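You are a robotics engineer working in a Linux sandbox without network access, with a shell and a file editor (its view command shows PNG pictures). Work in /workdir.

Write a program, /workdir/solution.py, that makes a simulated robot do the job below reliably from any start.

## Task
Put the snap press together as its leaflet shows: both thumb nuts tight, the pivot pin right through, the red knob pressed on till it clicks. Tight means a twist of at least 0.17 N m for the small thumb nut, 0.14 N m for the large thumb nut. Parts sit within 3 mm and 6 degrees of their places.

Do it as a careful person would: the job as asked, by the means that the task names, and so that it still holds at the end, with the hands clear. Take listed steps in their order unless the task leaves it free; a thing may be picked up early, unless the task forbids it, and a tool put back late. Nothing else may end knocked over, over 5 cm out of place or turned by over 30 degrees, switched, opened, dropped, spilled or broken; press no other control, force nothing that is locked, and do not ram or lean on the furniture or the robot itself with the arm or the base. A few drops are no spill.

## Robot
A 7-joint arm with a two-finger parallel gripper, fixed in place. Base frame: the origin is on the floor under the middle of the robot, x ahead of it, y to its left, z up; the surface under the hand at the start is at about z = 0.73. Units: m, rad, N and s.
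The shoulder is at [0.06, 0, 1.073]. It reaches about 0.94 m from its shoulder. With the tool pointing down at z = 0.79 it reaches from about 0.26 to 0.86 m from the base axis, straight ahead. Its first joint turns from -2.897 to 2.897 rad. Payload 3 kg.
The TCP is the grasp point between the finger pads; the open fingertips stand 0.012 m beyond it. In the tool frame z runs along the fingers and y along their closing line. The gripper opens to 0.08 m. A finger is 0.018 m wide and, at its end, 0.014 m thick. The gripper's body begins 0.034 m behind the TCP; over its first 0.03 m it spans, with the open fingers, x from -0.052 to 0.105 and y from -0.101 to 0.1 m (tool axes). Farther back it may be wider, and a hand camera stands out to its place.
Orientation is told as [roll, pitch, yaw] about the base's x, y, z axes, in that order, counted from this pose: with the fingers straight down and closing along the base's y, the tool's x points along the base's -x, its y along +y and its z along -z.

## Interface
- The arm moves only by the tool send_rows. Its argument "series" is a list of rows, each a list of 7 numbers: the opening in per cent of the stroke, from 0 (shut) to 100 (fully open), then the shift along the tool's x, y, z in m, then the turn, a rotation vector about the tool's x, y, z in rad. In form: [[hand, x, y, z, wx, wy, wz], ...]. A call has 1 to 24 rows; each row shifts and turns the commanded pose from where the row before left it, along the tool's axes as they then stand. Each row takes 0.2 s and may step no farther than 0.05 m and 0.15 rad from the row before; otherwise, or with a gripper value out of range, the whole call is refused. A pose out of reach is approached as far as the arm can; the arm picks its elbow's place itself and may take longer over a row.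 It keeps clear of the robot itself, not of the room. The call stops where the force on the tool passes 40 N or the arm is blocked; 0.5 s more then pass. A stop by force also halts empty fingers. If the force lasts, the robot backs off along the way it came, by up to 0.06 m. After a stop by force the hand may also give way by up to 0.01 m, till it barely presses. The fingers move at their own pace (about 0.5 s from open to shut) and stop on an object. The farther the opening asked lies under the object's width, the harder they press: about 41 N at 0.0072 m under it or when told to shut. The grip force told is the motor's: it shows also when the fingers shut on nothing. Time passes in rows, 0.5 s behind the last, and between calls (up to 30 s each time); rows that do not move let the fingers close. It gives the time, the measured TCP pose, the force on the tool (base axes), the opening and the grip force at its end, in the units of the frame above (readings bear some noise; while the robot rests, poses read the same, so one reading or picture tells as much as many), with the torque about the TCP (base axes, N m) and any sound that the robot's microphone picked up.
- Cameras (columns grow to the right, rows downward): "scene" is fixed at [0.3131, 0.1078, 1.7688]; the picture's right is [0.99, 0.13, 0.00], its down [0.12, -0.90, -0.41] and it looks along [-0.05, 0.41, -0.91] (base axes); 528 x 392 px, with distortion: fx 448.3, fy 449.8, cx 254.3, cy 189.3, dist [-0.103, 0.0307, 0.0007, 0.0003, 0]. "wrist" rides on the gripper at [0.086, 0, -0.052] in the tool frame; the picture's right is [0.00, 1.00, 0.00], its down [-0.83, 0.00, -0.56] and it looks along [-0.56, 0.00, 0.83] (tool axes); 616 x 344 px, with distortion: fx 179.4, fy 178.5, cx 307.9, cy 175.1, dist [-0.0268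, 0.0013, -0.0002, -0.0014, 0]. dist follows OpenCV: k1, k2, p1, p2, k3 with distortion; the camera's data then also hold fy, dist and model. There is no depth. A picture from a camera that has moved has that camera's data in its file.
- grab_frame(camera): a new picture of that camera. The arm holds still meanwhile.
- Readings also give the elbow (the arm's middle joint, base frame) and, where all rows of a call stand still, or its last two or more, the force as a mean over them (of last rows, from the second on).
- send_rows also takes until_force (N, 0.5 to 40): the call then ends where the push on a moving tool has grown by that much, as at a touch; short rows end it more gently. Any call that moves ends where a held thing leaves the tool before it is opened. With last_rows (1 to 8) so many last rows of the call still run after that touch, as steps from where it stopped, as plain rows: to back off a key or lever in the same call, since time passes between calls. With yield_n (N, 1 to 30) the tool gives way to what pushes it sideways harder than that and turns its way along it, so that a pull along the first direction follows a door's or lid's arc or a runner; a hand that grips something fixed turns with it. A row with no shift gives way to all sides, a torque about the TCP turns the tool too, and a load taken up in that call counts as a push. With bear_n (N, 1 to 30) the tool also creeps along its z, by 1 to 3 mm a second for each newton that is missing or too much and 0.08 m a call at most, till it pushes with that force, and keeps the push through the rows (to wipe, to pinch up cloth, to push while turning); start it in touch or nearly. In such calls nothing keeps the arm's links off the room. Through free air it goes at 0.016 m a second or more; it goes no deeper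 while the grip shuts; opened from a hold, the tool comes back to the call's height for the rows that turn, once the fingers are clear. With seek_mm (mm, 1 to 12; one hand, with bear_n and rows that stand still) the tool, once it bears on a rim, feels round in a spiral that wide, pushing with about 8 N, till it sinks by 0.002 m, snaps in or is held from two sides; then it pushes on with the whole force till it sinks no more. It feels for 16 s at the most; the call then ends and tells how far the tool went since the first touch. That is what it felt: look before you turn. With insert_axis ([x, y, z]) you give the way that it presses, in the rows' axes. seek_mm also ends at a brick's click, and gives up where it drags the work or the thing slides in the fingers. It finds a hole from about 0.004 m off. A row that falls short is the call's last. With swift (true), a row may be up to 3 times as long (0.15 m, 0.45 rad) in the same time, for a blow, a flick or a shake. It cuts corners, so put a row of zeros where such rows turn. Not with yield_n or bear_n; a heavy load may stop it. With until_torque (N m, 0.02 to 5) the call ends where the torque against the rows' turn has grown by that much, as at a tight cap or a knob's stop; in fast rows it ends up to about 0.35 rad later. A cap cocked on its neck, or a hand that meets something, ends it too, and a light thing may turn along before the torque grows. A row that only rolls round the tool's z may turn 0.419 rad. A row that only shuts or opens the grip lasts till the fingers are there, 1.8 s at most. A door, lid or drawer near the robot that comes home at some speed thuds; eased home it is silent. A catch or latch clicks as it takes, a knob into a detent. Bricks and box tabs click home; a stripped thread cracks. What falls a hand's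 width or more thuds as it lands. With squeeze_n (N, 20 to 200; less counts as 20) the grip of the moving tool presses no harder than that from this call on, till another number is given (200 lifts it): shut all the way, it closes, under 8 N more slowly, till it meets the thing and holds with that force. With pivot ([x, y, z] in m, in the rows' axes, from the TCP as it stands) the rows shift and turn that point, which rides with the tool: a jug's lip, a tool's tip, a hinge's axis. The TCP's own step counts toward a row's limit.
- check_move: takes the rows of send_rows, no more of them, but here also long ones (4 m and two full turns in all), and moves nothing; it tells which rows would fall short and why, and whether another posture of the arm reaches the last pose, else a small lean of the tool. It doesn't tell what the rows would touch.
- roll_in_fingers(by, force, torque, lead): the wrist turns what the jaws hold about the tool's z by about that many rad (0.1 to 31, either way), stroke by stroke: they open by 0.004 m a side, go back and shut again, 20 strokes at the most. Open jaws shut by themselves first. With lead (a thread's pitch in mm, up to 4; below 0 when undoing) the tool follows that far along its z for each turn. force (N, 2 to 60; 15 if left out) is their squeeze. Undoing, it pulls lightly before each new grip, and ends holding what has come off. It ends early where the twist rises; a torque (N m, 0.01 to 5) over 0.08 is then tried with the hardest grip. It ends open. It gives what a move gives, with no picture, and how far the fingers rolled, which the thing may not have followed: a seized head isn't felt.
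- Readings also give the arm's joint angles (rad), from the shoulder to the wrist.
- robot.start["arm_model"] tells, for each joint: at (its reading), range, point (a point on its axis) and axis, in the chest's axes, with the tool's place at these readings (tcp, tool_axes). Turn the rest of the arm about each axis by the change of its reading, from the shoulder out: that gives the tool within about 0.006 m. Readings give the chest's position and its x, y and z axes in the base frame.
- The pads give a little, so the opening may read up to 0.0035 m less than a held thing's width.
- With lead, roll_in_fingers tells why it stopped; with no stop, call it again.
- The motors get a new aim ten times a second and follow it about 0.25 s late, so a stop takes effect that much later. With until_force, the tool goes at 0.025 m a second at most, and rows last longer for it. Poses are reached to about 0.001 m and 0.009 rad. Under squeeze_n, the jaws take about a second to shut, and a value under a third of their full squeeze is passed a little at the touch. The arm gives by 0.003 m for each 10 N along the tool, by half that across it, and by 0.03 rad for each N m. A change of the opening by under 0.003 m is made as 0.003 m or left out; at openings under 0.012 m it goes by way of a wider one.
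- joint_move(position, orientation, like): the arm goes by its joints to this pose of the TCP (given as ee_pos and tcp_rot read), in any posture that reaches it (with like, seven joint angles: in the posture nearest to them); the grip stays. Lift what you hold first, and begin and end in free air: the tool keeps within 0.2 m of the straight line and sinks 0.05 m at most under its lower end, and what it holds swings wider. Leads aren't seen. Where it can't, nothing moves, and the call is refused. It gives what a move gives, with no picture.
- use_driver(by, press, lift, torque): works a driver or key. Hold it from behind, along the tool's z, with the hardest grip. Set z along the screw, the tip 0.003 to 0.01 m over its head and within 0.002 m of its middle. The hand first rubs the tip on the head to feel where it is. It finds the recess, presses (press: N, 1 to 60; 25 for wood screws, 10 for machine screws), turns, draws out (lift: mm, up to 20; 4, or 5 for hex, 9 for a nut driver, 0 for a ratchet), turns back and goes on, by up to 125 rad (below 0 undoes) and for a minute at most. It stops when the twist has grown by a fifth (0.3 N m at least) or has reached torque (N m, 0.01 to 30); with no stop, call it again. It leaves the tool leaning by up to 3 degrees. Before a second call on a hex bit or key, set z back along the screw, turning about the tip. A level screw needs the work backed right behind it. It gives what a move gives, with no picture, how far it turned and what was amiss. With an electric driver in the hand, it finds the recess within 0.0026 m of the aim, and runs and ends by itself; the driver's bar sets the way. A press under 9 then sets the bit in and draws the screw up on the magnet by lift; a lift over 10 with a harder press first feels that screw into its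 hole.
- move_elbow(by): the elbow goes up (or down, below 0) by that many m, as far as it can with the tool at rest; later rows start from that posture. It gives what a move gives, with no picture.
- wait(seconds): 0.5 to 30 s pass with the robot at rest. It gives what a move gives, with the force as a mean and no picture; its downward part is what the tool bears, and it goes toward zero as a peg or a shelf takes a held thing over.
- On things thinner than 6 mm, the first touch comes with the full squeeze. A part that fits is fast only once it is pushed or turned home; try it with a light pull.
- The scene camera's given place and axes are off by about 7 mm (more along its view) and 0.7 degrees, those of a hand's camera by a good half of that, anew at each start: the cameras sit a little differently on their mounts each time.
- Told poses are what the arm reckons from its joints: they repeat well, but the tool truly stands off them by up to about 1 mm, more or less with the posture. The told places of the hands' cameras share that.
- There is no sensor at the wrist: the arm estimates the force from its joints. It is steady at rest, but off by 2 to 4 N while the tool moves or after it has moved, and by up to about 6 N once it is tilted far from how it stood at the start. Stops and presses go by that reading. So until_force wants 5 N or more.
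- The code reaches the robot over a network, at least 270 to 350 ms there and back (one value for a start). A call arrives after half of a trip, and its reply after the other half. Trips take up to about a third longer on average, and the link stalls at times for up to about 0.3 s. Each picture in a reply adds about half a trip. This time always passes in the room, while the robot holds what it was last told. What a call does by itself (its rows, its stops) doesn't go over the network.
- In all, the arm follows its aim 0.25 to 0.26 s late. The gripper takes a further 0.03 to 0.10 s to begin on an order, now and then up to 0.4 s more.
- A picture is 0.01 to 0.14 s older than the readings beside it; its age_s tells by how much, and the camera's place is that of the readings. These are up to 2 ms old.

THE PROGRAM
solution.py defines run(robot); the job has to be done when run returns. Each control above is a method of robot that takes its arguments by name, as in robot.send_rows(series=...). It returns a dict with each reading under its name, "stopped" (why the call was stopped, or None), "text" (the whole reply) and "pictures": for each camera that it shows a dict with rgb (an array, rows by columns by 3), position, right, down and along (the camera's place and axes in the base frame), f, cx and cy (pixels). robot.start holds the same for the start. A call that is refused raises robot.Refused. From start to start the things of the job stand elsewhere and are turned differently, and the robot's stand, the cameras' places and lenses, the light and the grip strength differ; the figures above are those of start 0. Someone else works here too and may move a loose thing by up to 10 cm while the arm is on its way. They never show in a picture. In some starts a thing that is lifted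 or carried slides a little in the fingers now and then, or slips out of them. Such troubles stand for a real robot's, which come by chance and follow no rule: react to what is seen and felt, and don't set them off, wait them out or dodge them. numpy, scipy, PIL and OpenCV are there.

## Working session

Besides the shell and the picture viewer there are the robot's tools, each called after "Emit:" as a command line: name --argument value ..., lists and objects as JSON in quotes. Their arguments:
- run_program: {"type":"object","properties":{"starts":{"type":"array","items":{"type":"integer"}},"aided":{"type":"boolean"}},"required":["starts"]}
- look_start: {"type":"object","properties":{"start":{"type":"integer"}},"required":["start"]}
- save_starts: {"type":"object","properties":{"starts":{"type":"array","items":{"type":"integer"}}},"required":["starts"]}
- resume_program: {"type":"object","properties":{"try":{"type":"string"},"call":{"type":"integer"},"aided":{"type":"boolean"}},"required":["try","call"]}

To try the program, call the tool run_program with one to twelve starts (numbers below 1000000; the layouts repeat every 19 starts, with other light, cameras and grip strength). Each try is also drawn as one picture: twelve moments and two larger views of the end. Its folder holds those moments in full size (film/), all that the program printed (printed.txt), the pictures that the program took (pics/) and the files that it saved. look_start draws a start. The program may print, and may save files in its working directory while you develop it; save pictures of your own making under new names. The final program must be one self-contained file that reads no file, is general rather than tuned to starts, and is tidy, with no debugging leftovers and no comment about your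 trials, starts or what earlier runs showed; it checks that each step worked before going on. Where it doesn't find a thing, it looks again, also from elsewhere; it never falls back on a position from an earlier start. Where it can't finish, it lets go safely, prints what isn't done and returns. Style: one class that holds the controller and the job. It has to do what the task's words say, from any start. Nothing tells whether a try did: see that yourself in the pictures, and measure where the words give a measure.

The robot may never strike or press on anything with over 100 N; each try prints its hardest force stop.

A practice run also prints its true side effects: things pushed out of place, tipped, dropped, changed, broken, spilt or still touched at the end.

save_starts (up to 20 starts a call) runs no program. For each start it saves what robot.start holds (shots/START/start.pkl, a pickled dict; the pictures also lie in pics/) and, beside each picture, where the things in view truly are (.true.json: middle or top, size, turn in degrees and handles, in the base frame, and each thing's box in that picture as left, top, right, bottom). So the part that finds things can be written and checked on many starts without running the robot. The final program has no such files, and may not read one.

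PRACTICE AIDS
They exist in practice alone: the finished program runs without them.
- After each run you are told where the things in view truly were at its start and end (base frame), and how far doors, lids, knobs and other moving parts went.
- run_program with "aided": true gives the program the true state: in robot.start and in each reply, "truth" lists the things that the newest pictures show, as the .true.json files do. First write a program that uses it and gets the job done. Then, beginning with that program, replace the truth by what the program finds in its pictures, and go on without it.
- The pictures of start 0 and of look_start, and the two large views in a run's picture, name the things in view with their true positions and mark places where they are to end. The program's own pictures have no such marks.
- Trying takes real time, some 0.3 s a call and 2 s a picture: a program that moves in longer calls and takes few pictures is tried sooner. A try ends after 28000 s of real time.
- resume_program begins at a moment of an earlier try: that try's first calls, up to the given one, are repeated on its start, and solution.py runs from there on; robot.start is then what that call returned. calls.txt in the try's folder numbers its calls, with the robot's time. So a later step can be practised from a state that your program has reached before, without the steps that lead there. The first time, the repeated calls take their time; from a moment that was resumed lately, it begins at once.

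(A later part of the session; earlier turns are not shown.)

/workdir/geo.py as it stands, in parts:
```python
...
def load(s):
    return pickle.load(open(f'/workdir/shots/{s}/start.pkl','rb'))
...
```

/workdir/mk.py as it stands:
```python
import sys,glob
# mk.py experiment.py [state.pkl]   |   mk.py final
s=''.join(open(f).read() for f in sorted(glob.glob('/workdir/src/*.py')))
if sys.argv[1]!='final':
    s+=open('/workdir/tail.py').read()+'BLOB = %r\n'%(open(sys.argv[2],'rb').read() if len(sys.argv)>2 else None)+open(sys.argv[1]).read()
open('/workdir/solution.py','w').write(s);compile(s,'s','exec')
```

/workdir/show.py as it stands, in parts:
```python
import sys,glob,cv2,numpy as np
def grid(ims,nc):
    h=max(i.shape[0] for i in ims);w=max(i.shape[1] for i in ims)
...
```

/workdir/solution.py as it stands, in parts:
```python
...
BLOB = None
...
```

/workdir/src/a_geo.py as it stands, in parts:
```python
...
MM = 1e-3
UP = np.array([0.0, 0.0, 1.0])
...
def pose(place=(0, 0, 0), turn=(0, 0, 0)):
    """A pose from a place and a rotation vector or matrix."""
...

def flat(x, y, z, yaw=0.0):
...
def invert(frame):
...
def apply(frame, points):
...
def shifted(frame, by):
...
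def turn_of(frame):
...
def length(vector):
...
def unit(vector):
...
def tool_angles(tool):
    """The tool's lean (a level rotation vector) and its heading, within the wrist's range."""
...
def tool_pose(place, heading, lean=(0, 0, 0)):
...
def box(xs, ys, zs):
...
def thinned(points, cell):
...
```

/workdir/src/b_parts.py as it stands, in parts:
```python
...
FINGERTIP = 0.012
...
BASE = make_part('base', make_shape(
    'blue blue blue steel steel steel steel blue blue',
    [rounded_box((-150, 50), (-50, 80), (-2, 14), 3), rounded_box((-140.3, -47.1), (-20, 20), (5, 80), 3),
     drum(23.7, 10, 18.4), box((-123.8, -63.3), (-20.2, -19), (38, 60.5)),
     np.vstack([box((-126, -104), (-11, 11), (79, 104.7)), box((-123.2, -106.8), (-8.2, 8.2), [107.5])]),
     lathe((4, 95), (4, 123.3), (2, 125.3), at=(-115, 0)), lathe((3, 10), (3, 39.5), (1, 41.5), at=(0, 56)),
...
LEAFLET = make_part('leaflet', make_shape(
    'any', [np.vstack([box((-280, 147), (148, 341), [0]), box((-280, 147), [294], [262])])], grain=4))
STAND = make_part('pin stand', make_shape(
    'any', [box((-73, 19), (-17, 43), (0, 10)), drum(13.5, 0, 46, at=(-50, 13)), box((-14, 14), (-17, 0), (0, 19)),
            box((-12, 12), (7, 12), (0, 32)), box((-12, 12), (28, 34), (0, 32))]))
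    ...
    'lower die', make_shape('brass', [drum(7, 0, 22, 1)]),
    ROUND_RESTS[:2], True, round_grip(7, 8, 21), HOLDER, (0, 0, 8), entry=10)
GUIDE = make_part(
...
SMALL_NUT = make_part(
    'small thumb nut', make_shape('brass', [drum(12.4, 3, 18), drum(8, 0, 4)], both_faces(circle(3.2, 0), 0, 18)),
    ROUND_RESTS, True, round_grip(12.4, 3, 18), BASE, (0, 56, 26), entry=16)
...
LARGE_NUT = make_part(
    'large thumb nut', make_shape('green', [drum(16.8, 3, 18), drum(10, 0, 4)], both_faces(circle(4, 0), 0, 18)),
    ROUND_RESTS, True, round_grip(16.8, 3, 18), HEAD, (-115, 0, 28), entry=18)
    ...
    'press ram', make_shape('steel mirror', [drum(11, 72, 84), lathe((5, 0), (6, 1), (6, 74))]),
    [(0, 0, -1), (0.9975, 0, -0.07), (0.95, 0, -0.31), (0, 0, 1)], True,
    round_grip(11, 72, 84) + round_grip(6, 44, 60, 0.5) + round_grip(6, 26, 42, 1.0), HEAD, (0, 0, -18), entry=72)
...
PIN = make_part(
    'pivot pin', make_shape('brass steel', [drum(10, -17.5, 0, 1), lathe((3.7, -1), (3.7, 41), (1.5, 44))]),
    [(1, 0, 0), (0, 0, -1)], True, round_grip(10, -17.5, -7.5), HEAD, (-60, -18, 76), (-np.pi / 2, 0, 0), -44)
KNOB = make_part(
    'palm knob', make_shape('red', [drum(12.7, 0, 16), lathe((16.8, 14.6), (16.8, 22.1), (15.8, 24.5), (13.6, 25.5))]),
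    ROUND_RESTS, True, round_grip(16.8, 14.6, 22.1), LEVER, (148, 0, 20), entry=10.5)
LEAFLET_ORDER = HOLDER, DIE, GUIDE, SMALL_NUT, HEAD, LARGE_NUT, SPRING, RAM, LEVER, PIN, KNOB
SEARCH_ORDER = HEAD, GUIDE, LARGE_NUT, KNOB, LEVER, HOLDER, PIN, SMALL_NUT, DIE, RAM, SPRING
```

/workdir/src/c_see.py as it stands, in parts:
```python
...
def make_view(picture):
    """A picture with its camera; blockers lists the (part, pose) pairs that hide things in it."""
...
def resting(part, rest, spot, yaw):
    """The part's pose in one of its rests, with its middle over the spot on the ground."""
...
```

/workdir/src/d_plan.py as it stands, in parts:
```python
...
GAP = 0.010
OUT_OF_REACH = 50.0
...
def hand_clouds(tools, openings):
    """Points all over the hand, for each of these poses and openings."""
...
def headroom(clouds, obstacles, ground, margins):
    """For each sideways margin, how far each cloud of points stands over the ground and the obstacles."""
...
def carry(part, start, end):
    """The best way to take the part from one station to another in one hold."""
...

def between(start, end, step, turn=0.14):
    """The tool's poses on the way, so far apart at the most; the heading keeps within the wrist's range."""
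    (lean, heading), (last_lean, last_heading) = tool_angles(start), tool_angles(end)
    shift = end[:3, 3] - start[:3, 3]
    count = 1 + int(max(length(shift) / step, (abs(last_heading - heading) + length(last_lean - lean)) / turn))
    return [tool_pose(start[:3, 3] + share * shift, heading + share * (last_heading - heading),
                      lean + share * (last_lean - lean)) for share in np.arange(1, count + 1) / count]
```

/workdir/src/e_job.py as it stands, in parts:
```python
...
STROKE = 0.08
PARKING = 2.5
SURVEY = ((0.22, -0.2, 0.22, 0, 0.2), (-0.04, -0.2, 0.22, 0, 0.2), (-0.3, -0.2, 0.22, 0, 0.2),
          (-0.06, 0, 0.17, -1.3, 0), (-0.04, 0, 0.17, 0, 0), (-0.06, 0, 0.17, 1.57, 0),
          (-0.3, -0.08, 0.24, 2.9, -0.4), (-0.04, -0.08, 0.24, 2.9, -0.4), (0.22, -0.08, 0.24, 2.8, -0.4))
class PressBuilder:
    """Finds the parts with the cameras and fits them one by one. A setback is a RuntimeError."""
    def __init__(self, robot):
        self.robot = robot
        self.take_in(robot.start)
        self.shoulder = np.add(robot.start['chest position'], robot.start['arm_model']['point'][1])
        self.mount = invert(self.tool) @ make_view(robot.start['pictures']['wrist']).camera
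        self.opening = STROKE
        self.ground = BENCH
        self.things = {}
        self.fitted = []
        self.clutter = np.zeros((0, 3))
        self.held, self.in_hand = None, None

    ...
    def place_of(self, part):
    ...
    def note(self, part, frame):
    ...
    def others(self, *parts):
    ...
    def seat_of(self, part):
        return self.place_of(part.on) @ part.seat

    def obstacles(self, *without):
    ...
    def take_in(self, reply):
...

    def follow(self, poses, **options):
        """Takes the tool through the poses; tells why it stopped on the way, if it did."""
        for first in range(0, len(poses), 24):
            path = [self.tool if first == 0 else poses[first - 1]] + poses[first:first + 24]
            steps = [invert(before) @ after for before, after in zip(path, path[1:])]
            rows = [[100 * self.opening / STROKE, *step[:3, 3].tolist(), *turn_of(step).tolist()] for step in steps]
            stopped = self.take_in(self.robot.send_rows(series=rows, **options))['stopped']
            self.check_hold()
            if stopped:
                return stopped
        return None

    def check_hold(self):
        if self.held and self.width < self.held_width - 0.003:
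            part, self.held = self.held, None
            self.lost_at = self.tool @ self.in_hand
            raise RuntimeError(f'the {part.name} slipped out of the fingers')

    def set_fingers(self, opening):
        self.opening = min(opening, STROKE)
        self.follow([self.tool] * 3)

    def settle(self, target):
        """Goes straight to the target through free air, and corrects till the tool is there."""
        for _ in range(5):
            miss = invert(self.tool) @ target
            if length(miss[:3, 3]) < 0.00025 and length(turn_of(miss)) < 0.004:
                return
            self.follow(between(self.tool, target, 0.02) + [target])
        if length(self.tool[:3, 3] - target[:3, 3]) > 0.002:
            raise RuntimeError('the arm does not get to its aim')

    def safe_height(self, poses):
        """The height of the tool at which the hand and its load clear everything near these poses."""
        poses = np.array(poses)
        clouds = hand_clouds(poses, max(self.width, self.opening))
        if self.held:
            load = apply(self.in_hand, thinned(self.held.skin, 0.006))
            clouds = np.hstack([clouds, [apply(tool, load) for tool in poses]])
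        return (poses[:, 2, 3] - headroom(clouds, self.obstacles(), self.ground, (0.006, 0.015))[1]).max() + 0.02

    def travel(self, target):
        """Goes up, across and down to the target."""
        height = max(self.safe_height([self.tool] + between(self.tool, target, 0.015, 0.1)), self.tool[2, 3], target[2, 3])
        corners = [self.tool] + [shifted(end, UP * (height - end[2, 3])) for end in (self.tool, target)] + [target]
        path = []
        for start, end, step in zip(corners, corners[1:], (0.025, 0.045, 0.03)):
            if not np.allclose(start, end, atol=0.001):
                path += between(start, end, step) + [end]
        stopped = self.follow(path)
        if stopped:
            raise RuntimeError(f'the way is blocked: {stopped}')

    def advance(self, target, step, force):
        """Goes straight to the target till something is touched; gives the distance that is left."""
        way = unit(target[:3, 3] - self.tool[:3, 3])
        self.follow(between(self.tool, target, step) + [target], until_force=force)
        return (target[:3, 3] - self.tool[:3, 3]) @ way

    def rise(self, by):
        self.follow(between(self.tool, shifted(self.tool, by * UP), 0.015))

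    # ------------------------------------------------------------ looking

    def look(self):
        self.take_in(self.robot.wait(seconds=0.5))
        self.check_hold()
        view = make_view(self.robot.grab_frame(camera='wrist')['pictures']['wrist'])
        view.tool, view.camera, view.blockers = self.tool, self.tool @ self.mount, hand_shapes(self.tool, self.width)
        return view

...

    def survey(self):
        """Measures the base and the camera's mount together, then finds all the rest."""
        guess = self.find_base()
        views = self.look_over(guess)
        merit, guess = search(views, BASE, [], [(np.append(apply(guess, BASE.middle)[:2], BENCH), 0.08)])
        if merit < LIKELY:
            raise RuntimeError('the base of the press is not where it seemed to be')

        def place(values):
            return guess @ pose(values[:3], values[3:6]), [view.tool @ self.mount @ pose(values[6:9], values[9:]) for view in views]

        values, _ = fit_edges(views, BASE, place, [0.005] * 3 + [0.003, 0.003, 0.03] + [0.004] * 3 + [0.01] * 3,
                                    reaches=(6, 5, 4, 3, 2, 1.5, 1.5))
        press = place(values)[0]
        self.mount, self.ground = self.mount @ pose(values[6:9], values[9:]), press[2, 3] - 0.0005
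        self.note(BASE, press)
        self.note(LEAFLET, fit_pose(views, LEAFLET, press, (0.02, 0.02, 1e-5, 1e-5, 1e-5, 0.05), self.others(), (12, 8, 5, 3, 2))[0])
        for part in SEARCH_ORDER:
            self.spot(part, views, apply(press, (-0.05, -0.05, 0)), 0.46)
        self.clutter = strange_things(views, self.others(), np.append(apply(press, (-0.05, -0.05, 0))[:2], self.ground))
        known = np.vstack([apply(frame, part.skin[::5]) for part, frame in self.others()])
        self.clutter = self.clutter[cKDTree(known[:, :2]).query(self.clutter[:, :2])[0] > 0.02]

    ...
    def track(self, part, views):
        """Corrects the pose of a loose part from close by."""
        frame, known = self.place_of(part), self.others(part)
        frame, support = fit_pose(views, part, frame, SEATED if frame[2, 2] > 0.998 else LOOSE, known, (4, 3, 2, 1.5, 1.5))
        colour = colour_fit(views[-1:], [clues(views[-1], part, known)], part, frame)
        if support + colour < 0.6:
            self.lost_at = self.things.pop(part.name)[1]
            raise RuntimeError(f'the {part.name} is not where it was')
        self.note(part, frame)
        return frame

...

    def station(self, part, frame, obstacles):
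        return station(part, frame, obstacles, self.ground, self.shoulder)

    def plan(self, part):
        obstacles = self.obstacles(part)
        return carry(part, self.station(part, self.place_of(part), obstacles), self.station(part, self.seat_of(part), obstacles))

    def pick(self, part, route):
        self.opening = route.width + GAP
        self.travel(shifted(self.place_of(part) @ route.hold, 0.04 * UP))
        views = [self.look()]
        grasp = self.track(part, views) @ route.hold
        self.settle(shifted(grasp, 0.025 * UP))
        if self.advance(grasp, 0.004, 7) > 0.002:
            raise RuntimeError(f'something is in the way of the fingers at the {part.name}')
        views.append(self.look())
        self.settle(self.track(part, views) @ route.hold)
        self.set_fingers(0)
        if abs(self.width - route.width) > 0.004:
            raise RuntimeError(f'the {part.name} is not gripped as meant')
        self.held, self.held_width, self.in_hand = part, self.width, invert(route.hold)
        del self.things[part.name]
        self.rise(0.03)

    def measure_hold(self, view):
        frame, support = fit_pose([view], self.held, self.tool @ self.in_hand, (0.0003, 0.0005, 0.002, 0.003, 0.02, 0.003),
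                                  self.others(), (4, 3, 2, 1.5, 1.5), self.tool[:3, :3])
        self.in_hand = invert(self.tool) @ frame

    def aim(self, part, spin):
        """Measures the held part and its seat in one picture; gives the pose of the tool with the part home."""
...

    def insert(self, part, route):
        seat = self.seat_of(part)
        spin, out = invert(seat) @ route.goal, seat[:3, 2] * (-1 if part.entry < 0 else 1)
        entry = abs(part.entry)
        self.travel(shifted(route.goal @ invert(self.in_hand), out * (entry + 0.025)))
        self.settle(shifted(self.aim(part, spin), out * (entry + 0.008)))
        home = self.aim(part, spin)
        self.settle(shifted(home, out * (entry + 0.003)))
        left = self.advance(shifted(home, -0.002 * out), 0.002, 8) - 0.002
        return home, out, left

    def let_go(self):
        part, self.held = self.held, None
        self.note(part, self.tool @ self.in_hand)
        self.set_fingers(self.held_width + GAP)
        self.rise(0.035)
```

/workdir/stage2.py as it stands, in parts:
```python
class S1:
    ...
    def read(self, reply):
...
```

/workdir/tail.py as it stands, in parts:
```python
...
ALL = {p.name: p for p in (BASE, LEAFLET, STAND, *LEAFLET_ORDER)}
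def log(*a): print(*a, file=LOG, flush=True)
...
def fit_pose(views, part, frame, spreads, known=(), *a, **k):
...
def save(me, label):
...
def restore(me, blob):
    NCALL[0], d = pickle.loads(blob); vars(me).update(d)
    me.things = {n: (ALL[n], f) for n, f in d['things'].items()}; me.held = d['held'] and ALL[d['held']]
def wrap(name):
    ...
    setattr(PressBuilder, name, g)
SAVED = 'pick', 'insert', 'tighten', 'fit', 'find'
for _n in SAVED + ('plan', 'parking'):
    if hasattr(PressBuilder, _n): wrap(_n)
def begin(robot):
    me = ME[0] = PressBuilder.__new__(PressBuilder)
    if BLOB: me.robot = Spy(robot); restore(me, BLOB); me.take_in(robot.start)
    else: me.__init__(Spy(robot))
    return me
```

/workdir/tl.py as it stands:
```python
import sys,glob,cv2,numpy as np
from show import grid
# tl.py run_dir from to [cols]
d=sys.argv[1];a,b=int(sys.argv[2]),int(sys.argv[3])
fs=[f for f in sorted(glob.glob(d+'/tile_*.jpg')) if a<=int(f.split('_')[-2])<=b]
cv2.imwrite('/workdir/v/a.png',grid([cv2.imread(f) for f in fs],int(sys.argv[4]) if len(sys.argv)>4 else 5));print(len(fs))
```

```bash
cd /workdir; python3 - <<'E'
s=open('src/e_job.py').read()
a=s.index("    def follow(self");b=s.index("    def check_hold(self):")
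s=s[:a]+'''    def follow(self, poses, **options):
        """Takes the tool through the poses; tells why it stopped on the way, if it did."""
        for first in range(0, len(poses), 24):
            path = [self.command] + poses[first:first + 24]
            steps = [invert(before) @ after for before, after in zip(path, path[1:])]
            rows = [[100 * self.opening / STROKE, *step[:3, 3].tolist(), *turn_of(step).tolist()] for step in steps]
            stopped = self.take_in(self.robot.send_rows(series=rows, **options))['stopped']
            self.command = self.tool if stopped or 'bear_n' in options else path[-1]
            self.check_hold()
            if stopped:
                return stopped
        return None

'''+s[b:]
a=s.index("    def settle(self");b=s.index("    def safe_height(self")
s=s[:a]+'''    def glide(self, target):
        """Goes straight to the target through free air."""
        stopped = self.follow(between(self.command, target, 0.015))
        if stopped:
            raise RuntimeError(f'the way is blocked: {stopped}')

'''+s[b:]
s=s.replace("self.settle(","self.glide(").replace("self.follow([self.tool] * 3)","self.follow([self.command] * 3)")
s=s.replace("        self.opening = STROKE\n        self.ground","        self.command, self.opening = self.tool, STROKE\n        self.ground")
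a=s.index("    def travel(self");b=s.index("    # ------------------------------------------------------------ looking")
s=s[:a]+'''    def travel(self, target):
        """Goes up, across and down to the target."""
        here = self.command
        height = max(self.safe_height([here] + between(here, target, 0.015, 0.1)), here[2, 3], target[2, 3])
        corners = [here] + [shifted(end, UP * (height - end[2, 3])) for end in (here, target)] + [target]
        path = []
        for start, end, step in zip(corners, corners[1:], (0.025, 0.045, 0.03)):
            path += between(start, end, step) + [end]
        stopped = self.follow(path)
        if stopped:
            raise RuntimeError(f'the way is blocked: {stopped}')

    def advance(self, target, step, force):
        """Goes straight to the target till something is touched; gives the distance that is left."""
        way = unit(target[:3, 3] - self.command[:3, 3])
        self.follow(between(self.command, target, step), until_force=force)
        return (target[:3, 3] - self.tool[:3, 3]) @ way

    def rise(self, by):
        self.follow(between(self.command, shifted(self.command, by * UP), 0.015))

'''+s[b:]
s=s.replace('''        self.check_hold()
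        view = make_view(''','''        self.check_hold()
        miss = invert(self.command) @ self.tool
        self.command = self.command @ pose(miss[:3, 3] / 2, turn_of(miss) / 2)
        view = make_view(''')
s=s.replace('''    def look(self):
''','''    def look(self):
        """A picture from the hand at rest; the reading also corrects the reckoned command."""
''')
s=s.replace('''        self.glide(self.track(part, views) @ route.hold)
        self.set_fingers(0)
''','''        grasp = self.track(part, views) @ route.hold
        if length(grasp[:3, 3] - self.tool[:3, 3]) > 0.001:
            self.glide(grasp)
        off_centre = (invert(self.tool) @ grasp)[:3, 3] * [1, 0, 1]
        self.set_fingers(0)
''').replace("part, self.width, invert(route.hold)","part, self.width, pose(off_centre) @ invert(route.hold)")
s=s.replace('''        def place(values):
            return guess @''','''        guess = flat(*guess[:3, 3], turn_of(guess)[2])

        def place(values):
            return guess @''').replace("it seemed to be')\n\n        guess = flat","it seemed to be')\n        guess = flat")
open('src/e_job.py','w').write(s)
s=open('tail.py').read()
s=s.replace("restore(me, BLOB); me.take_in(robot.start)","restore(me, BLOB); ('ee_pos' in robot.start) and me.take_in(robot.start); vars(me).setdefault('command', me.tool)")
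open('tail.py','w').write(s)
E
cat > x3.py <<'E'
def run(robot):
    me = begin(robot)
    R = me.robot
    me.set_fingers(0.035)
    P = me.place_of(BASE)
    z = apply(invert(P), me.tool[:3, 3])[2]
    me.glide(shifted(me.command, UP * (0.058 - z)))
    me.look()
    for k in range(4):
        r = me.take_in(R.roll_in_fingers(by=[1.0, 3, 12, 31][k], force=15, torque=0.25, lead=1.0)); me.command = me.tool
        log(r['text'].split('chest axes')[-1][60:], np.degrees(tool_angles(me.tool)[1]), {k: v for k, v in r.items() if k not in ('text','pictures','elbow','chest position','chest axes','ee_pos')})
        fit_pose([me.look()], SMALL_NUT, me.seat_of(SMALL_NUT) @ flat(0, 0, [.006, .0055, .004, .001][k]), (.0005, .0005, .003, .001, .001, .01), me.others())
E
python3 mk.py x3.py runs/009_start12/state_0173.pkl
```

```text
(no output)
```

Emit:
resume_program --try "009_start12" --call 173

```text
start 12: the program ran to its end; ended at 428 s after 16 calls; force stops 0; side effects: none; picture: runs/011_start12/film.png
truly, at the start (base frame, m): die holder middle [0.525, 0.03, 0.74], turned 118.0 degrees; lower die middle [0.51, 0.224, 0.741], turned -57.0 degrees; hem guide middle [0.497, 0.113, 0.743], turned -83.0 degrees; press head middle [0.692, 0.258, 0.774], turned -69.0 degrees; return spring middle [0.582, 0.047, 0.743], turned -129.0 degrees; press ram middle [0.579, -0.197, 0.772], turned 53.0 degrees; press lever middle [0.503, -0.278, 0.745], turned 176.0 degrees; pivot pin middle [0.676, -0.291, 0.76], turned -107.0 degrees; small thumb nut middle [0.58, 0.166, 0.739], turned 65.0 degrees; large thumb nut middle [0.492, -0.131, 0.739], turned 29.0 degrees; palm knob middle [0.652, -0.154, 0.743], turned -1.0 degrees; tool stand middle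 [0.684, -0.266, 0.753], turned -107.0 degrees
truly, at the end (base frame, m): die holder middle [0.675, -0.065, 0.754], turned 54.0 degrees; hem guide middle [0.726, -0.065, 0.757], turned -90.0 degrees; press head middle [0.692, 0.258, 0.774], turned -69.0 degrees; return spring middle [0.582, 0.047, 0.743], turned -129.0 degrees; press ram middle [0.579, -0.197, 0.772], turned 53.0 degrees; press lever middle [0.503, -0.278, 0.745], turned 176.0 degrees; pivot pin middle [0.676, -0.291, 0.76], turned -107.0 degrees; small thumb nut middle [0.731, -0.065, 0.766], turned -83.0 degrees; large thumb nut middle [0.492, -0.131, 0.739], turned 29.0 degrees; palm knob middle [0.652, -0.154, 0.743], turned -1.0 degrees; snap press leaflet middle [0.919, -0.035, 0.863], turned -94.0 degrees; tool stand middle [0.684, -0.266, 0.753], turned -107.0 degrees; cone seat middle [0.77, -0.462, 0.735], turned -90.0 degrees; cone seat middle [0.68, -0.462, 0.735], turned -90.0 degrees
```

```bash
cd /workdir; cut -c1-620 runs/011_start12/log.txt; python3 tl.py runs/011_start12 0 999
```

```text
  #174 t281 3  p=[ 0.45 54.96 50.18] F=[-2.  -0.2  1.7] Tz=0.10 w=34.6  
  #175 t282 1  p=[ 0.43 54.98 58.38] F=[-3.1  0.6 -1.4] Tz=-0.02 w=34.6  
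  #178 t291 roll_in_fingers {'by': 1.0, 'force': 15, 'torque': 0.25, 'lead': 1.0} p=[-0.77 55.28 58.18] F=[-1.5 -0.2 -2.3] Tz=0.06 w=37.7  fingers rolled: 0.995 strokes: 1
s rolled: 0.995
strokes: 1 -57.18176091380889 {'stopped': None, 'time_s': 291.2, 'tcp_rot': [0.004, 0.005, -0.998], 'contact_force': [-0.2, 1.5, -2.3], 'mean force': [-0.16, 1.54, -2.26], 'torque': [-0.07, -0.05, 0.06], 'width': 0.0377, 'finger_force': 0.0, 'joint angles': [0.093, 0.789, -0.211, 1.677, 0.243, 0.7, 0.754], 'fingers rolled': 0.995, 'strokes': 1}
    fit small thumb nut s=0.76 d(tool)=[-0.1  -0.18  0.56] r=[-0.  0. -0.] -> [ 0.18 55.9  31.44][-0.  0. -0.]
  #181 t310 roll_in_fingers {'by': 3, 'force': 15, 'torque': 0.25, 'lead': 1.0} p=[ 0.13 55.58 57.98] F=[-5.  -2.5 -0.4] Tz=-0.09 w=37.7  fingers rolled: 3.002 strokes: 2
s rolled: 3.002
strokes: 2 -109.60653972893658 {'stopped': None, 'time_s': 309.8, 'tcp_rot': [-0.002, 0.005, -1.913], 'contact_force': [-2.5, 5.0, -0.4], 'mean force': [-2.41, 4.97, -0.37], 'torque': [-0.44, -0.21, -0.09], 'width': 0.0377, 'finger_force': 0.0, 'joint angles': [0.232, 0.824, -0.372, 1.665, 0.419, 0.733, 1.566], 'fingers rolled': 3.002, 'strokes': 2}
    fit small thumb nut s=0.77 d(tool)=[-0.31 -0.45  0.24] r=[-0.  0. -0.] -> [ 0.14 55.47 31.26][0. 0. 0.]
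  #184 t362 roll_in_fingers {'by': 12, 'force': 15, 'torque': 0.25, 'lead': 1.0} p=[-0.16 55.57 56.58] F=[-2.5 -0.9 -1.9] Tz=0.13 w=37.7  fingers rolled: 12.008 strokes: 5
s rolled: 12.008
strokes: 5 -77.5211896812004 {'stopped': None, 'time_s': 362.1, 'tcp_rot': [0.0, 0.016, -1.353], 'contact_force': [-0.9, 2.5, -1.9], 'mean force': [-0.88, 2.44, -1.84], 'torque': [-0.14, -0.08, 0.13], 'width': 0.0377, 'finger_force': 0.1, 'joint angles': [0.126, 0.801, -0.251, 1.669, 0.3, 0.714, 1.072], 'fingers rolled': 12.008, 'strokes': 5}
    fit small thumb nut s=0.75 d(tool)=[-0.39 -0.48  0.92] r=[0. 0. 0.] -> [ 0.48 55.61 29.08][-0.  0.  0.]
  #187 t426 roll_in_fingers {'by': 31, 'force': 15, 'torque': 0.25, 'lead': 1.0} p=[ 0.34 55.37 54.98] F=[-4.   3.9 -0.1] Tz=-0.04 w=37.7  fingers rolled: 16.581 strokes: 6
s rolled: 16.581
strokes: 6 -127.8843517607245 {'stopped': None, 'time_s': 426.1, 'tcp_rot': [-0.003, -0.002, -2.232], 'contact_force': [3.9, 4.0, -0.1], 'mean force': [3.91, 4.17, -0.11], 'torque': [-0.37, 0.35, -0.04], 'width': 0.0377, 'finger_force': 0.0, 'joint angles': [0.271, 0.843, -0.415, 1.658, 0.461, 0.744, 1.866], 'fingers rolled': 16.581, 'strokes': 6}
    fit small thumb nut s=0.80 d(tool)=[-0.18 -0.35  0.18] r=[-0.  0.  0.] -> [-0.07 55.61 26.82][ 0. -0.  0.]
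4
```

```bash
cd /workdir; python3 - <<'E'
s=open('src/b_parts.py').read()
s=s.replace("[(0, 0, -1), (0.9975, 0, -0.07), (0.95, 0, -0.31), (0, 0, 1)]","[(0, 0, -1), (0.9975, 0, -0.07), (0, 0, 1), (0.95, 0, -0.31)]")
s=s.replace("HOLDER, (0, 0, 8), entry=10","HOLDER, (0, 0, 8.4), entry=10")
s=s.replace("SEARCH_ORDER =","THREADS = {SMALL_NUT.name: (1.0, 0.17), LARGE_NUT.name: (1.25, 0.14)}  # pitch in mm, tight twist in N m\nSEARCH_ORDER =")
open('src/b_parts.py','w').write(s)
s=open('src/d_plan.py').read()
s=s.replace('''def between(''','''def widest_stroke(top, opening, obstacles, ground):
    """The pose from which the hand can turn a nut farthest clockwise, and how far."""
    step = 0.04
    headings = np.arctan2(top[1], top[0]) + np.arange(3.2, -1.7, -step)
    best, widest = None, 0.0
    for depth in (0.007, 0.005, 0.0032):
        tools = [tool_pose(top + UP * (FINGERTIP - depth), heading) for heading in headings]
        free = headroom(hand_clouds(tools, opening), obstacles, ground, [0.003])[0] > 0.001
        runs = np.cumsum(free) - np.maximum.accumulate(np.cumsum(free) * ~free)
        sweep = min(step * (runs.max() - 1), 2.6)
        if sweep > 1.4 * widest:
            best, widest = tools[runs.argmax() - (runs.max() + round(sweep / step)) // 2], sweep
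    return best, widest


def between(''')
open('src/d_plan.py','w').write(s)

s=open('src/e_job.py').read()
s=s.replace('''        self.fitted = []
''','''        self.fitted = [BASE.name]
        self.last_seen = {}
''')
s=s.replace("        return self.place_of(part.on) @ part.seat\n","        return (self.place_of(part.on) if part.on.name in self.fitted else self.seat_of(part.on)) @ part.seat\n\n    def loose(self):\n        return [part for part in LEAFLET_ORDER if part.name in self.things and part.name not in self.fitted]\n")
s=s.replace("self.lost_at = self.tool @ self.in_hand","self.last_seen[part.name] = self.tool[:3, 3]")
s=s.replace("self.lost_at = self.things.pop(part.name)[1]","self.last_seen[part.name] = self.things.pop(part.name)[1][:3, 3]")
s=s.replace('''        guess = flat(*guess[:3, 3], turn_of(guess)[2])
''','''        guess = flat(*guess[:3, 3], turn_of(guess)[2])
        guess = shifted(guess, UP * self.feel_height(guess))
''').replace("[0.005] * 3 + [0.003, 0.003, 0.03]","[0.005, 0.005, 1e-5, 0.003, 0.003, 0.03]").replace("return guess @ pose(values[:3], values[3:6]),","return guess @ pose(values[:3], values[3:6]),")
s=s.replace('''    def survey(self):''','''    def feel_height(self, press):
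        """Touches the top of the column with the fingertips; gives how much higher it is than it looked."""
        touch = tool_pose(apply(press, COLUMN_TOP) + FINGERTIP * UP, turn_of(press)[2] + np.pi)
        self.opening = 0.012
        self.travel(shifted(touch, 0.006 * UP))
        left = self.advance(shifted(touch, -0.008 * UP), 0.0007, 6)
        self.opening = STROKE
        self.rise(0.05)
        return left - 0.008 if left > 0.002 else 0.0

    def survey(self):''').replace("PARKING = 2.5\n","PARKING = 2.5\nCOLUMN_TOP = -0.072, 0, 0.08\n")
a=s.index("    def station(self");b=s.index("    def pick(self")
s=s[:a]+'''    def station(self, part, frame, obstacles):
        return station(part, frame, obstacles, self.ground, self.shoulder)

    def plan(self, part, *without):
        """The best way to take the part straight to its seat."""
        obstacles = self.obstacles(part, *without)
        return carry(part, *(self.station(part, frame, obstacles) for frame in (self.place_of(part), self.seat_of(part))))

    def free_spots(self, obstacles):
        """Bare places on the bench in front of the press, well within reach; the roomiest come first."""
        spots = apply(self.place_of(BASE), box(np.arange(-0.34, 0.3, 0.02), np.arange(-0.32, -0.13, 0.02), [0]))
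        spots[:, 2] = self.ground
        room = cKDTree(thinned(obstacles * [1, 1, 0], 0.005)).query(spots * [1, 1, 0])[0]
        return spots[np.argsort(0.3 * abs(length((spots - self.shoulder)[:, :2]) - 0.56) - np.minimum(room, 0.13))]

    def parking(self, part):
        """The best way to set the part down elsewhere; its cost includes the way on from there."""
        obstacles, seat = self.obstacles(part), self.seat_of(part)
        start, end = (self.station(part, frame, obstacles) for frame in (self.place_of(part), seat))
        spot, routes = self.free_spots(obstacles)[0], []
        for rest in part.rests[:3]:
            for yaw in np.arange(0, 2 * np.pi, 7 if part.round and abs(rest[2, 2]) > 0.99 else np.pi / 6):
                stop = self.station(part, resting(part, rest, spot, yaw), obstacles)
                routes.append(carry(part, start, stop))
                routes[-1].cost += min(carry(part, stop, end).cost, 14 - 4 * rest[2] @ seat[2])
        return min(routes, key=lambda route: route.cost)

'''+s[b:]
a=s.index("    def insert(self")
s=s[:a]+'''    def insert(self, part, route):
        """Brings the held part to its seat, feeling for the way in where it catches."""
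        seat = self.seat_of(part)
        spin, out = invert(seat) @ route.goal, seat[:3, 2] * (-1 if part.entry < 0 else 1)
        entry, slack = abs(part.entry), 0.008 if part.name in THREADS or part is KNOB else 0.0015
        self.travel(shifted(route.goal @ invert(self.in_hand), out * (entry + 0.025)))
        for _ in range(3):
            self.glide(shifted(self.aim(part, spin), out * (entry + 0.006)))
            home = self.aim(part, spin)
            self.glide(shifted(home, out * (entry + 0.003)))
            left = self.advance(shifted(home, -0.003 * out), 0.002, 8) - 0.003
            if left > slack:
                self.follow([self.command] * 3, bear_n=12, seek_mm=3, insert_axis=(-out @ self.tool[:3, :3]).tolist())
                left = self.advance(shifted(self.command, -out * ((self.tool - home)[:3, 3] @ out + 0.003)), 0.002, 10) - 0.003
            if left < slack:
                return
            self.follow(between(self.command, shifted(self.command, out * (entry + 0.02 - left)), 0.005))
        raise RuntimeError(f'the {part.name} does not go home')

    def let_go(self):
        part, self.held = self.held, None
        self.note(part, self.tool @ self.in_hand)
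        self.set_fingers(self.held_width + GAP)
        self.rise(0.035)

    def set_down(self, goal):
        """Sets the held part down on the bench, by touch."""
        self.travel(shifted(goal @ invert(self.in_hand), 0.02 * UP))
        self.measure_hold(self.look())
        self.glide(shifted(goal @ invert(self.in_hand), 0.005 * UP))
        self.advance(shifted(self.command, -0.01 * UP), 0.001, 6)
        self.let_go()

    def park(self, part):
        route = self.parking(part)
        if route.cost >= OUT_OF_REACH:
            raise RuntimeError(f'the hand cannot get at the {part.name}')
        self.pick(part, route)
        self.set_down(route.goal)

    # ------------------------------------------------------------ the steps

    def make_room(self, part):
        """Sets the part aside if it is on the press, or if the parts before it would shut it in."""
        frame, obstacles = self.place_of(part), self.obstacles(part)
        before = [apply(self.seat_of(other), other.skin) for other in LEAFLET_ORDER[:LEAFLET_ORDER.index(part)]]
        now, later = ((part.costs + self.station(part, frame, np.vstack([obstacles, *more])).costs).min() for more in ([], before))
        x, y, _ = apply(invert(self.place_of(BASE)) @ frame, part.middle)
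        if later > now + PARKING or (abs(x + 0.05) < 0.1 and abs(y - 0.015) < 0.065):
            self.park(part)

    def prepare(self, part):
        """The way to the seat, after moving whatever hinders it much: a neighbour, or the part's own lie."""
        for _ in range(4):
            route = self.plan(part)
            if route.cost < PARKING + 1:
                return route
            ends = np.array([self.place_of(part)[:3, 3], self.seat_of(part)[:3, 3]])
            options = [(self.parking(part).cost, part)]
            options += [(self.plan(part, other).cost + 0.5, other) for other in self.loose()
                        if other is not part and length(ends - self.place_of(other)[:3, 3]).min() < 0.13 + other.radius]
            cost, other = min(options, key=lambda option: option[0])
            if route.cost < min(cost + PARKING, OUT_OF_REACH):
                return route
            self.park(other)
        raise RuntimeError(f'there is no way to bring the {part.name} to its seat')

    def fit(self, part):
        route = self.prepare(part)
        self.pick(part, route)
        self.insert(part, route)
        if part is KNOB:
            self.press_on()
        self.let_go()
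        self.note(part, fit_pose([self.look()], part, self.place_of(part), (0.002, 0.002, 0.001, 0.02, 0.02, 0.02), self.others(part))[0])
        self.fitted.append(part.name)

    def press_on(self):
        self.advance(shifted(self.command, -0.02 * UP), 0.001, 30)

    def tighten(self, nut):
        pitch, twist = THREADS[nut.name]
        seat = self.place_of(BASE) @ (nut.seat if nut.on is BASE else nut.on.seat @ nut.seat)
        proud, obstacles = 0.006, self.obstacles(nut)
        self.opening = nut.widths[0] + 0.013
        for number in range(70):
            top = np.append(self.place_of(nut)[:2, 3], seat[2, 3] + 0.018 + proud)
            start, sweep = widest_stroke(top, self.opening, obstacles, self.ground)
            self.glide(start) if number else self.travel(start)
            reply = self.take_in(self.robot.roll_in_fingers(by=sweep, force=15, torque=1.4 * twist, lead=pitch))
            self.command = self.tool
            proud = max(0, proud - reply['fingers rolled'] / (2 * np.pi) * pitch * MM)
            if reply['stopped'] or reply['fingers rolled'] < sweep - 0.1:
                break
        self.note(nut, fit_pose([self.look()], nut, np.array(seat), (0.001, 0.001, 0.003, 0.002, 0.002, 0.02), self.others(nut))[0])
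        self.rise(0.03)
'''
open('src/e_job.py','w').write(s)
s=open('tail.py').read()
s=s.replace("d['held'] and ALL[d['held']]","d['held'] and ALL[d['held']]").replace("('plan', 'parking')","('plan', 'parking', 'park')").replace("SAVED = 'pick', 'insert', 'tighten', 'fit', 'find'","SAVED = 'tighten', 'fit', 'find', 'press_on'")
open('tail.py','w').write(s)
E
cat > x1.py <<'E'
def run(robot):
    me = begin(robot)
    me.survey()
    for part in me.loose(): me.make_room(part)
    for part in LEAFLET_ORDER:
        me.fit(part)
        if part.name in THREADS: me.tighten(part)
    save(me, 'end')
E
python3 mk.py x1.py; cat > t8.py <<'E'
exec(open('dev.py').read())
np.set_printoptions(precision=0)
class R: pass
for s in map(int,sys.argv[1:]):
    F,views,kn,C=pickle.load(open(f'fit{s}.pkl','rb'));A={p.name:p for p in (BASE,LEAFLET,*LEAFLET_ORDER)}
    me=PressBuilder.__new__(PressBuilder);me.things={n:(A[n],f) for n,f in kn};me.fitted=['base'];me.ground=F[2,3]-.0005;me.shoulder=np.array([.06,0,1.073])
    fr=me.place_of(PIN);me.note(STAND, flat(*fr[:2, 3], me.ground, np.arctan2(-fr[0, 2], fr[1, 2])))
    known = np.vstack([apply(frame, part.skin[::5]) for part, frame in me.others()]);me.clutter = C@F[:3,:3].T+F[:3,3]
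    me.clutter = me.clutter[cKDTree(known[:, :2]).query(me.clutter[:, :2])[0] > 0.02]
    def show(tag,p,r):
        a=me.place_of(p)@r.hold;b=r.goal@r.hold
        return f'{tag}{p.name.split()[-1]} {r.cost:.1f} w{r.width*1e3:.0f} z{r.hold[2,3]*1e3:.0f} l{np.degrees(length(tool_angles(a)[0])):.0f}/{np.degrees(length(tool_angles(b)[0])):.0f} h{(np.degrees(tool_angles(invert(F)@b)[1])+90)%360-180:.0f}'
    def park(p):
        r=me.parking(p);print('  ',show('PARK ',p,r),apply(invert(F),r.goal[:3,3])*1000,r.goal[2,2].round(1));me.note(p,r.goal)
        if r.cost>=50: raise RuntimeError('stuck')
    me.park=park;t=time.time();out=[]
    for p in me.loose(): me.make_room(p)
    for p in LEAFLET_ORDER:
        r=me.prepare(p);out.append(show('',p,r));me.note(p,r.goal);me.fitted.append(p.name)
        if p.name in THREADS: out.append(str([round(widest_stroke(r.goal[:3,3]+UP*(.018+h),p.widths[0]+.013,me.obstacles(p),me.ground)[1],2) for h in (.006,.003,.0015,0)]))
    print(s,' | '.join(out),'%.0fs'%(time.time()-t))
E
python3 t8.py 0 3 4 9 13 17
```

```text
   PARK knob 0.6 w34 z22 l10/10 h45 [-180. -260.   -1.] 1.0
   PARK ram 8.3 w12 z51 l25/14 h45 [-370. -270.    5.] 0.1
0 holder 0.4 w36 z21 l0/0 h90 | die 0.5 w14 z24 l0/0 h75 | guide 1.4 w30 z19 l10/10 h0 | nut 0.6 w25 z15 l0/0 h0 | [2.6, 2.6, 2.6, 2.6] | head 0.0 w36 z85 l0/0 h90 | nut 0.9 w34 z21 l0/0 h-75 | [np.float64(1.56), np.float64(1.56), np.float64(1.56), np.float64(0.56)] | spring 0.3 w19 z23 l10/10 h60 | ram 5.7 w22 z88 l56/30 h60 | lever 0.3 w14 z18 l10/10 h-90 | pin 2.0 w20 z-13 l0/0 h0 | knob 0.3 w34 z22 l10/10 h45 32s
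3 holder 0.3 w36 z21 l0/0 h90 | die 0.5 w14 z24 l0/0 h75 | guide 2.5 w30 z18 l0/0 h0 | nut 1.3 w25 z18 l0/0 h-180 | [2.6, 2.6, 2.6, 2.6] | head 5.1 w36 z89 l40/40 h90 | nut 0.6 w34 z18 l10/10 h-75 | [np.float64(1.56), np.float64(1.56), np.float64(1.56), np.float64(0.64)] | spring 2.1 w19 z23 l10/10 h60 | ram 0.2 w22 z84 l0/0 h60 | lever 0.3 w14 z18 l10/10 h90 | pin 2.0 w20 z-12 l0/0 h0 | knob 0.1 w34 z22 l0/0 h45 15s
   PARK ram 0.1 w22 z81 l0/0 h-0 [ 280. -300.   -1.] 1.0
4 holder 0.6 w36 z21 l10/10 h90 | die 4.9 w14 z26 l30/30 h-90 | guide 2.9 w30 z18 l0/0 h0 | nut 1.0 w25 z18 l0/0 h180 | [2.6, 2.6, 2.6, 2.6] | head 0.0 w36 z85 l0/0 h90 | nut 0.5 w34 z21 l10/10 h60 | [np.float64(1.56), np.float64(1.56), np.float64(1.56), np.float64(0.72)] | spring 0.6 w19 z23 l10/10 h-75 | ram 0.2 w22 z84 l0/0 h60 | lever 0.6 w14 z17 l0/0 h90 | pin 2.1 w20 z-12 l0/0 h0 | knob 0.9 w34 z22 l10/10 h30 21s
   PARK lever 0.4 w14 z17 l0/0 h-150 [-378.  -95.   -0.] 1.0
9 holder 1.2 w36 z21 l0/0 h105 | die 1.2 w14 z27 l10/10 h-45 | guide 1.6 w30 z19 l10/10 h0 | nut 0.8 w25 z21 l10/10 h0 | [2.6, 2.6, 2.6, 2.6] | head 0.0 w36 z85 l0/0 h90 | nut 0.7 w34 z21 l10/10 h75 | [np.float64(1.6), np.float64(1.6), np.float64(1.6), np.float64(0.56)] | spring 1.4 w19 z26 l10/10 h60 | ram 0.4 w22 z84 l0/0 h60 | lever 0.2 w14 z17 l0/0 h90 | pin 2.1 w20 z-12 l0/0 h0 | knob 1.1 w34 z22 l20/20 h45 19s
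13 holder 2.5 w36 z23 l20/20 h-90 | die 0.7 w14 z24 l0/0 h75 | guide 1.7 w30 z19 l10/10 h0 | nut 0.8 w25 z21 l10/10 h0 | [2.6, 2.6, 2.6, 2.6] | head 0.0 w36 z85 l0/0 h90 | nut 0.5 w34 z21 l10/10 h60 | [np.float64(1.56), np.float64(1.56), np.float64(1.56), np.float64(0.76)] | spring 0.3 w19 z23 l10/10 h-75 | ram 1.6 w22 z86 l20/20 h90 | lever 0.0 w14 z17 l0/0 h90 | pin 2.1 w20 z-12 l0/0 h0 | knob 0.2 w34 z22 l0/0 h30 11s
   PARK lever 1.8 w14 z17 l0/0 h135 [ 253. -167.   -0.] 1.0
   PARK ram 0.3 w22 z81 l0/0 h15 [ 280. -320.   -0.] 1.0
17 holder 1.9 w36 z23 l20/20 h-90 | die 0.5 w14 z24 l0/0 h75 | guide 2.5 w30 z18 l0/0 h0 | nut 0.9 w25 z21 l0/0 h0 | [2.6, 2.6, 2.6, 2.6] | head 0.1 w36 z85 l0/0 h90 | nut 0.4 w34 z18 l10/10 h-75 | [np.float64(1.56), np.float64(1.56), np.float64(1.56), np.float64(0.64)] | spring 0.0 w19 z23 l0/0 h90 | ram 0.3 w22 z84 l0/0 h60 | lever 0.2 w14 z17 l0/0 h90 | pin 6.1 w20 z-13 l18/10 h0 | knob 0.2 w34 z22 l0/0 h30 27s
```

Emit:
run_program --starts '[12,5]'

```text
start 12: the program crashed; ended at 629 s after 233 calls; force stops 0; side effects: sp head nut is still touched; picture: runs/012_start12/film.png
truly, at the start (base frame, m): die holder middle [0.525, 0.03, 0.74], turned 118.0 degrees; lower die middle [0.51, 0.224, 0.741], turned -57.0 degrees; hem guide middle [0.497, 0.113, 0.743], turned -83.0 degrees; press head middle [0.692, 0.258, 0.774], turned -69.0 degrees; return spring middle [0.582, 0.047, 0.743], turned -129.0 degrees; press ram middle [0.579, -0.197, 0.772], turned 53.0 degrees; press lever middle [0.503, -0.278, 0.745], turned 176.0 degrees; pivot pin middle [0.676, -0.291, 0.76], turned -107.0 degrees; small thumb nut middle [0.58, 0.166, 0.739], turned 65.0 degrees; large thumb nut middle [0.492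, -0.131, 0.739], turned 29.0 degrees; palm knob middle [0.652, -0.154, 0.743], turned -1.0 degrees; tool stand middle [0.684, -0.266, 0.753], turned -107.0 degrees
truly, at the end (base frame, m): hem guide middle [0.725, -0.065, 0.757], turned -90.0 degrees; press head middle [0.676, -0.004, 0.854], turned -89.0 degrees; return spring middle [0.582, 0.047, 0.743], turned -129.0 degrees; press ram middle [0.579, -0.197, 0.772], turned 53.0 degrees; press lever middle [0.503, -0.278, 0.745], turned 176.0 degrees; pivot pin middle [0.676, -0.291, 0.76], turned -107.0 degrees; small thumb nut middle [0.731, -0.065, 0.765], turned -11.0 degrees; large thumb nut middle [0.675, 0.051, 0.884], turned 134.0 degrees; palm knob middle [0.376, 0.274, 0.743], turned -33.0 degrees; snap press leaflet middle [0.919, -0.035, 0.863], turned -94.0 degrees; tool stand middle [0.684, -0.266, 0.753], turned -107.0 degrees
Traceback (most recent call last):
  File "solution.py", line 1140, in run
    me.fit(part)
    ~~~~~~^^^^^^
  File "solution.py", line 1119, in g
    try: r = f(me, *a, **k)
             ~^^^^^^^^^^^^^
  File "solution.py", line 1017, in fit
    self.insert(part, route)
    ~~~~~~~~~~~^^^^^^^^^^^^^
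  File "solution.py", line 964, in insert
    raise RuntimeError(f'the {part.name} does not go home')
RuntimeError: the large thumb nut does not go home

start 5: the program crashed; ended at 1506 s after 340 calls; force stops 1, the hardest at 54 N; side effects: sp head is still touched; picture: runs/012_start5/film.png
truly, at the start (base frame, m): die holder middle [0.784, 0.054, 0.74], turned -56.0 degrees; lower die middle [0.475, 0.343, 0.741], turned 80.0 degrees; hem guide middle [0.667, 0.257, 0.743], turned 159.0 degrees; press head middle [0.395, 0.154, 0.774], turned -113.0 degrees; return spring middle [0.574, 0.149, 0.743], turned 105.0 degrees; press ram middle [0.71, -0.247, 0.772], turned 73.0 degrees; press lever middle [0.602, -0.205, 0.745], turned 70.0 degrees; pivot pin middle [0.725, -0.168, 0.76], turned -121.0 degrees; small thumb nut middle [0.523, 0.15, 0.739], turned 37.0 degrees; large thumb nut middle [0.494, -0.024, 0.739], turned 11.0 degrees; palm knob middle [0.475, -0.096, 0.743], turned -28.0 degrees
truly, at the end (base frame, m): die holder middle [0.675, 0.035, 0.754], turned 22.0 degrees; lower die middle [0.676, 0.035, 0.764], turned 54.0 degrees; hem guide middle [0.727, 0.035, 0.757], turned -91.0 degrees; press head middle [0.674, 0.096, 0.854], turned -90.0 degrees; return spring middle [0.574, 0.149, 0.743], turned 105.0 degrees; press ram middle [0.71, -0.247, 0.772], turned 73.0 degrees; press lever middle [0.602, -0.205, 0.745], turned 70.0 degrees; pivot pin middle [0.725, -0.168, 0.76], turned -121.0 degrees; small thumb nut middle [0.731, 0.035, 0.765], turned -11.0 degrees; large thumb nut middle [0.675, 0.15, 0.85], turned 53.0 degrees; palm knob middle [0.475, -0.096, 0.743], turned -28.0 degrees; snap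 press leaflet middle [0.927, 0.069, 0.863], turned -89.0 degrees; tool stand middle [0.738, -0.145, 0.753], turned -121.0 degrees
Traceback (most recent call last):
  File "solution.py", line 1141, in run
    if part.name in THREADS: me.tighten(part)
                             ~~~~~~~~~~^^^^^^
  File "solution.py", line 1119, in g
    try: r = f(me, *a, **k)
             ~^^^^^^^^^^^^^
  File "solution.py", line 1035, in tighten
    self.glide(start) if number else self.travel(start)
    ~~~~~~~~~~^^^^^^^
  File "solution.py", line 757, in glide
    raise RuntimeError(f'the way is blocked: {stopped}')
RuntimeError: the way is blocked: stopped in row 5: the force on the tool passed its limit at 54 N (the readings are from after the stop); the commanded pose is now the measured one
```

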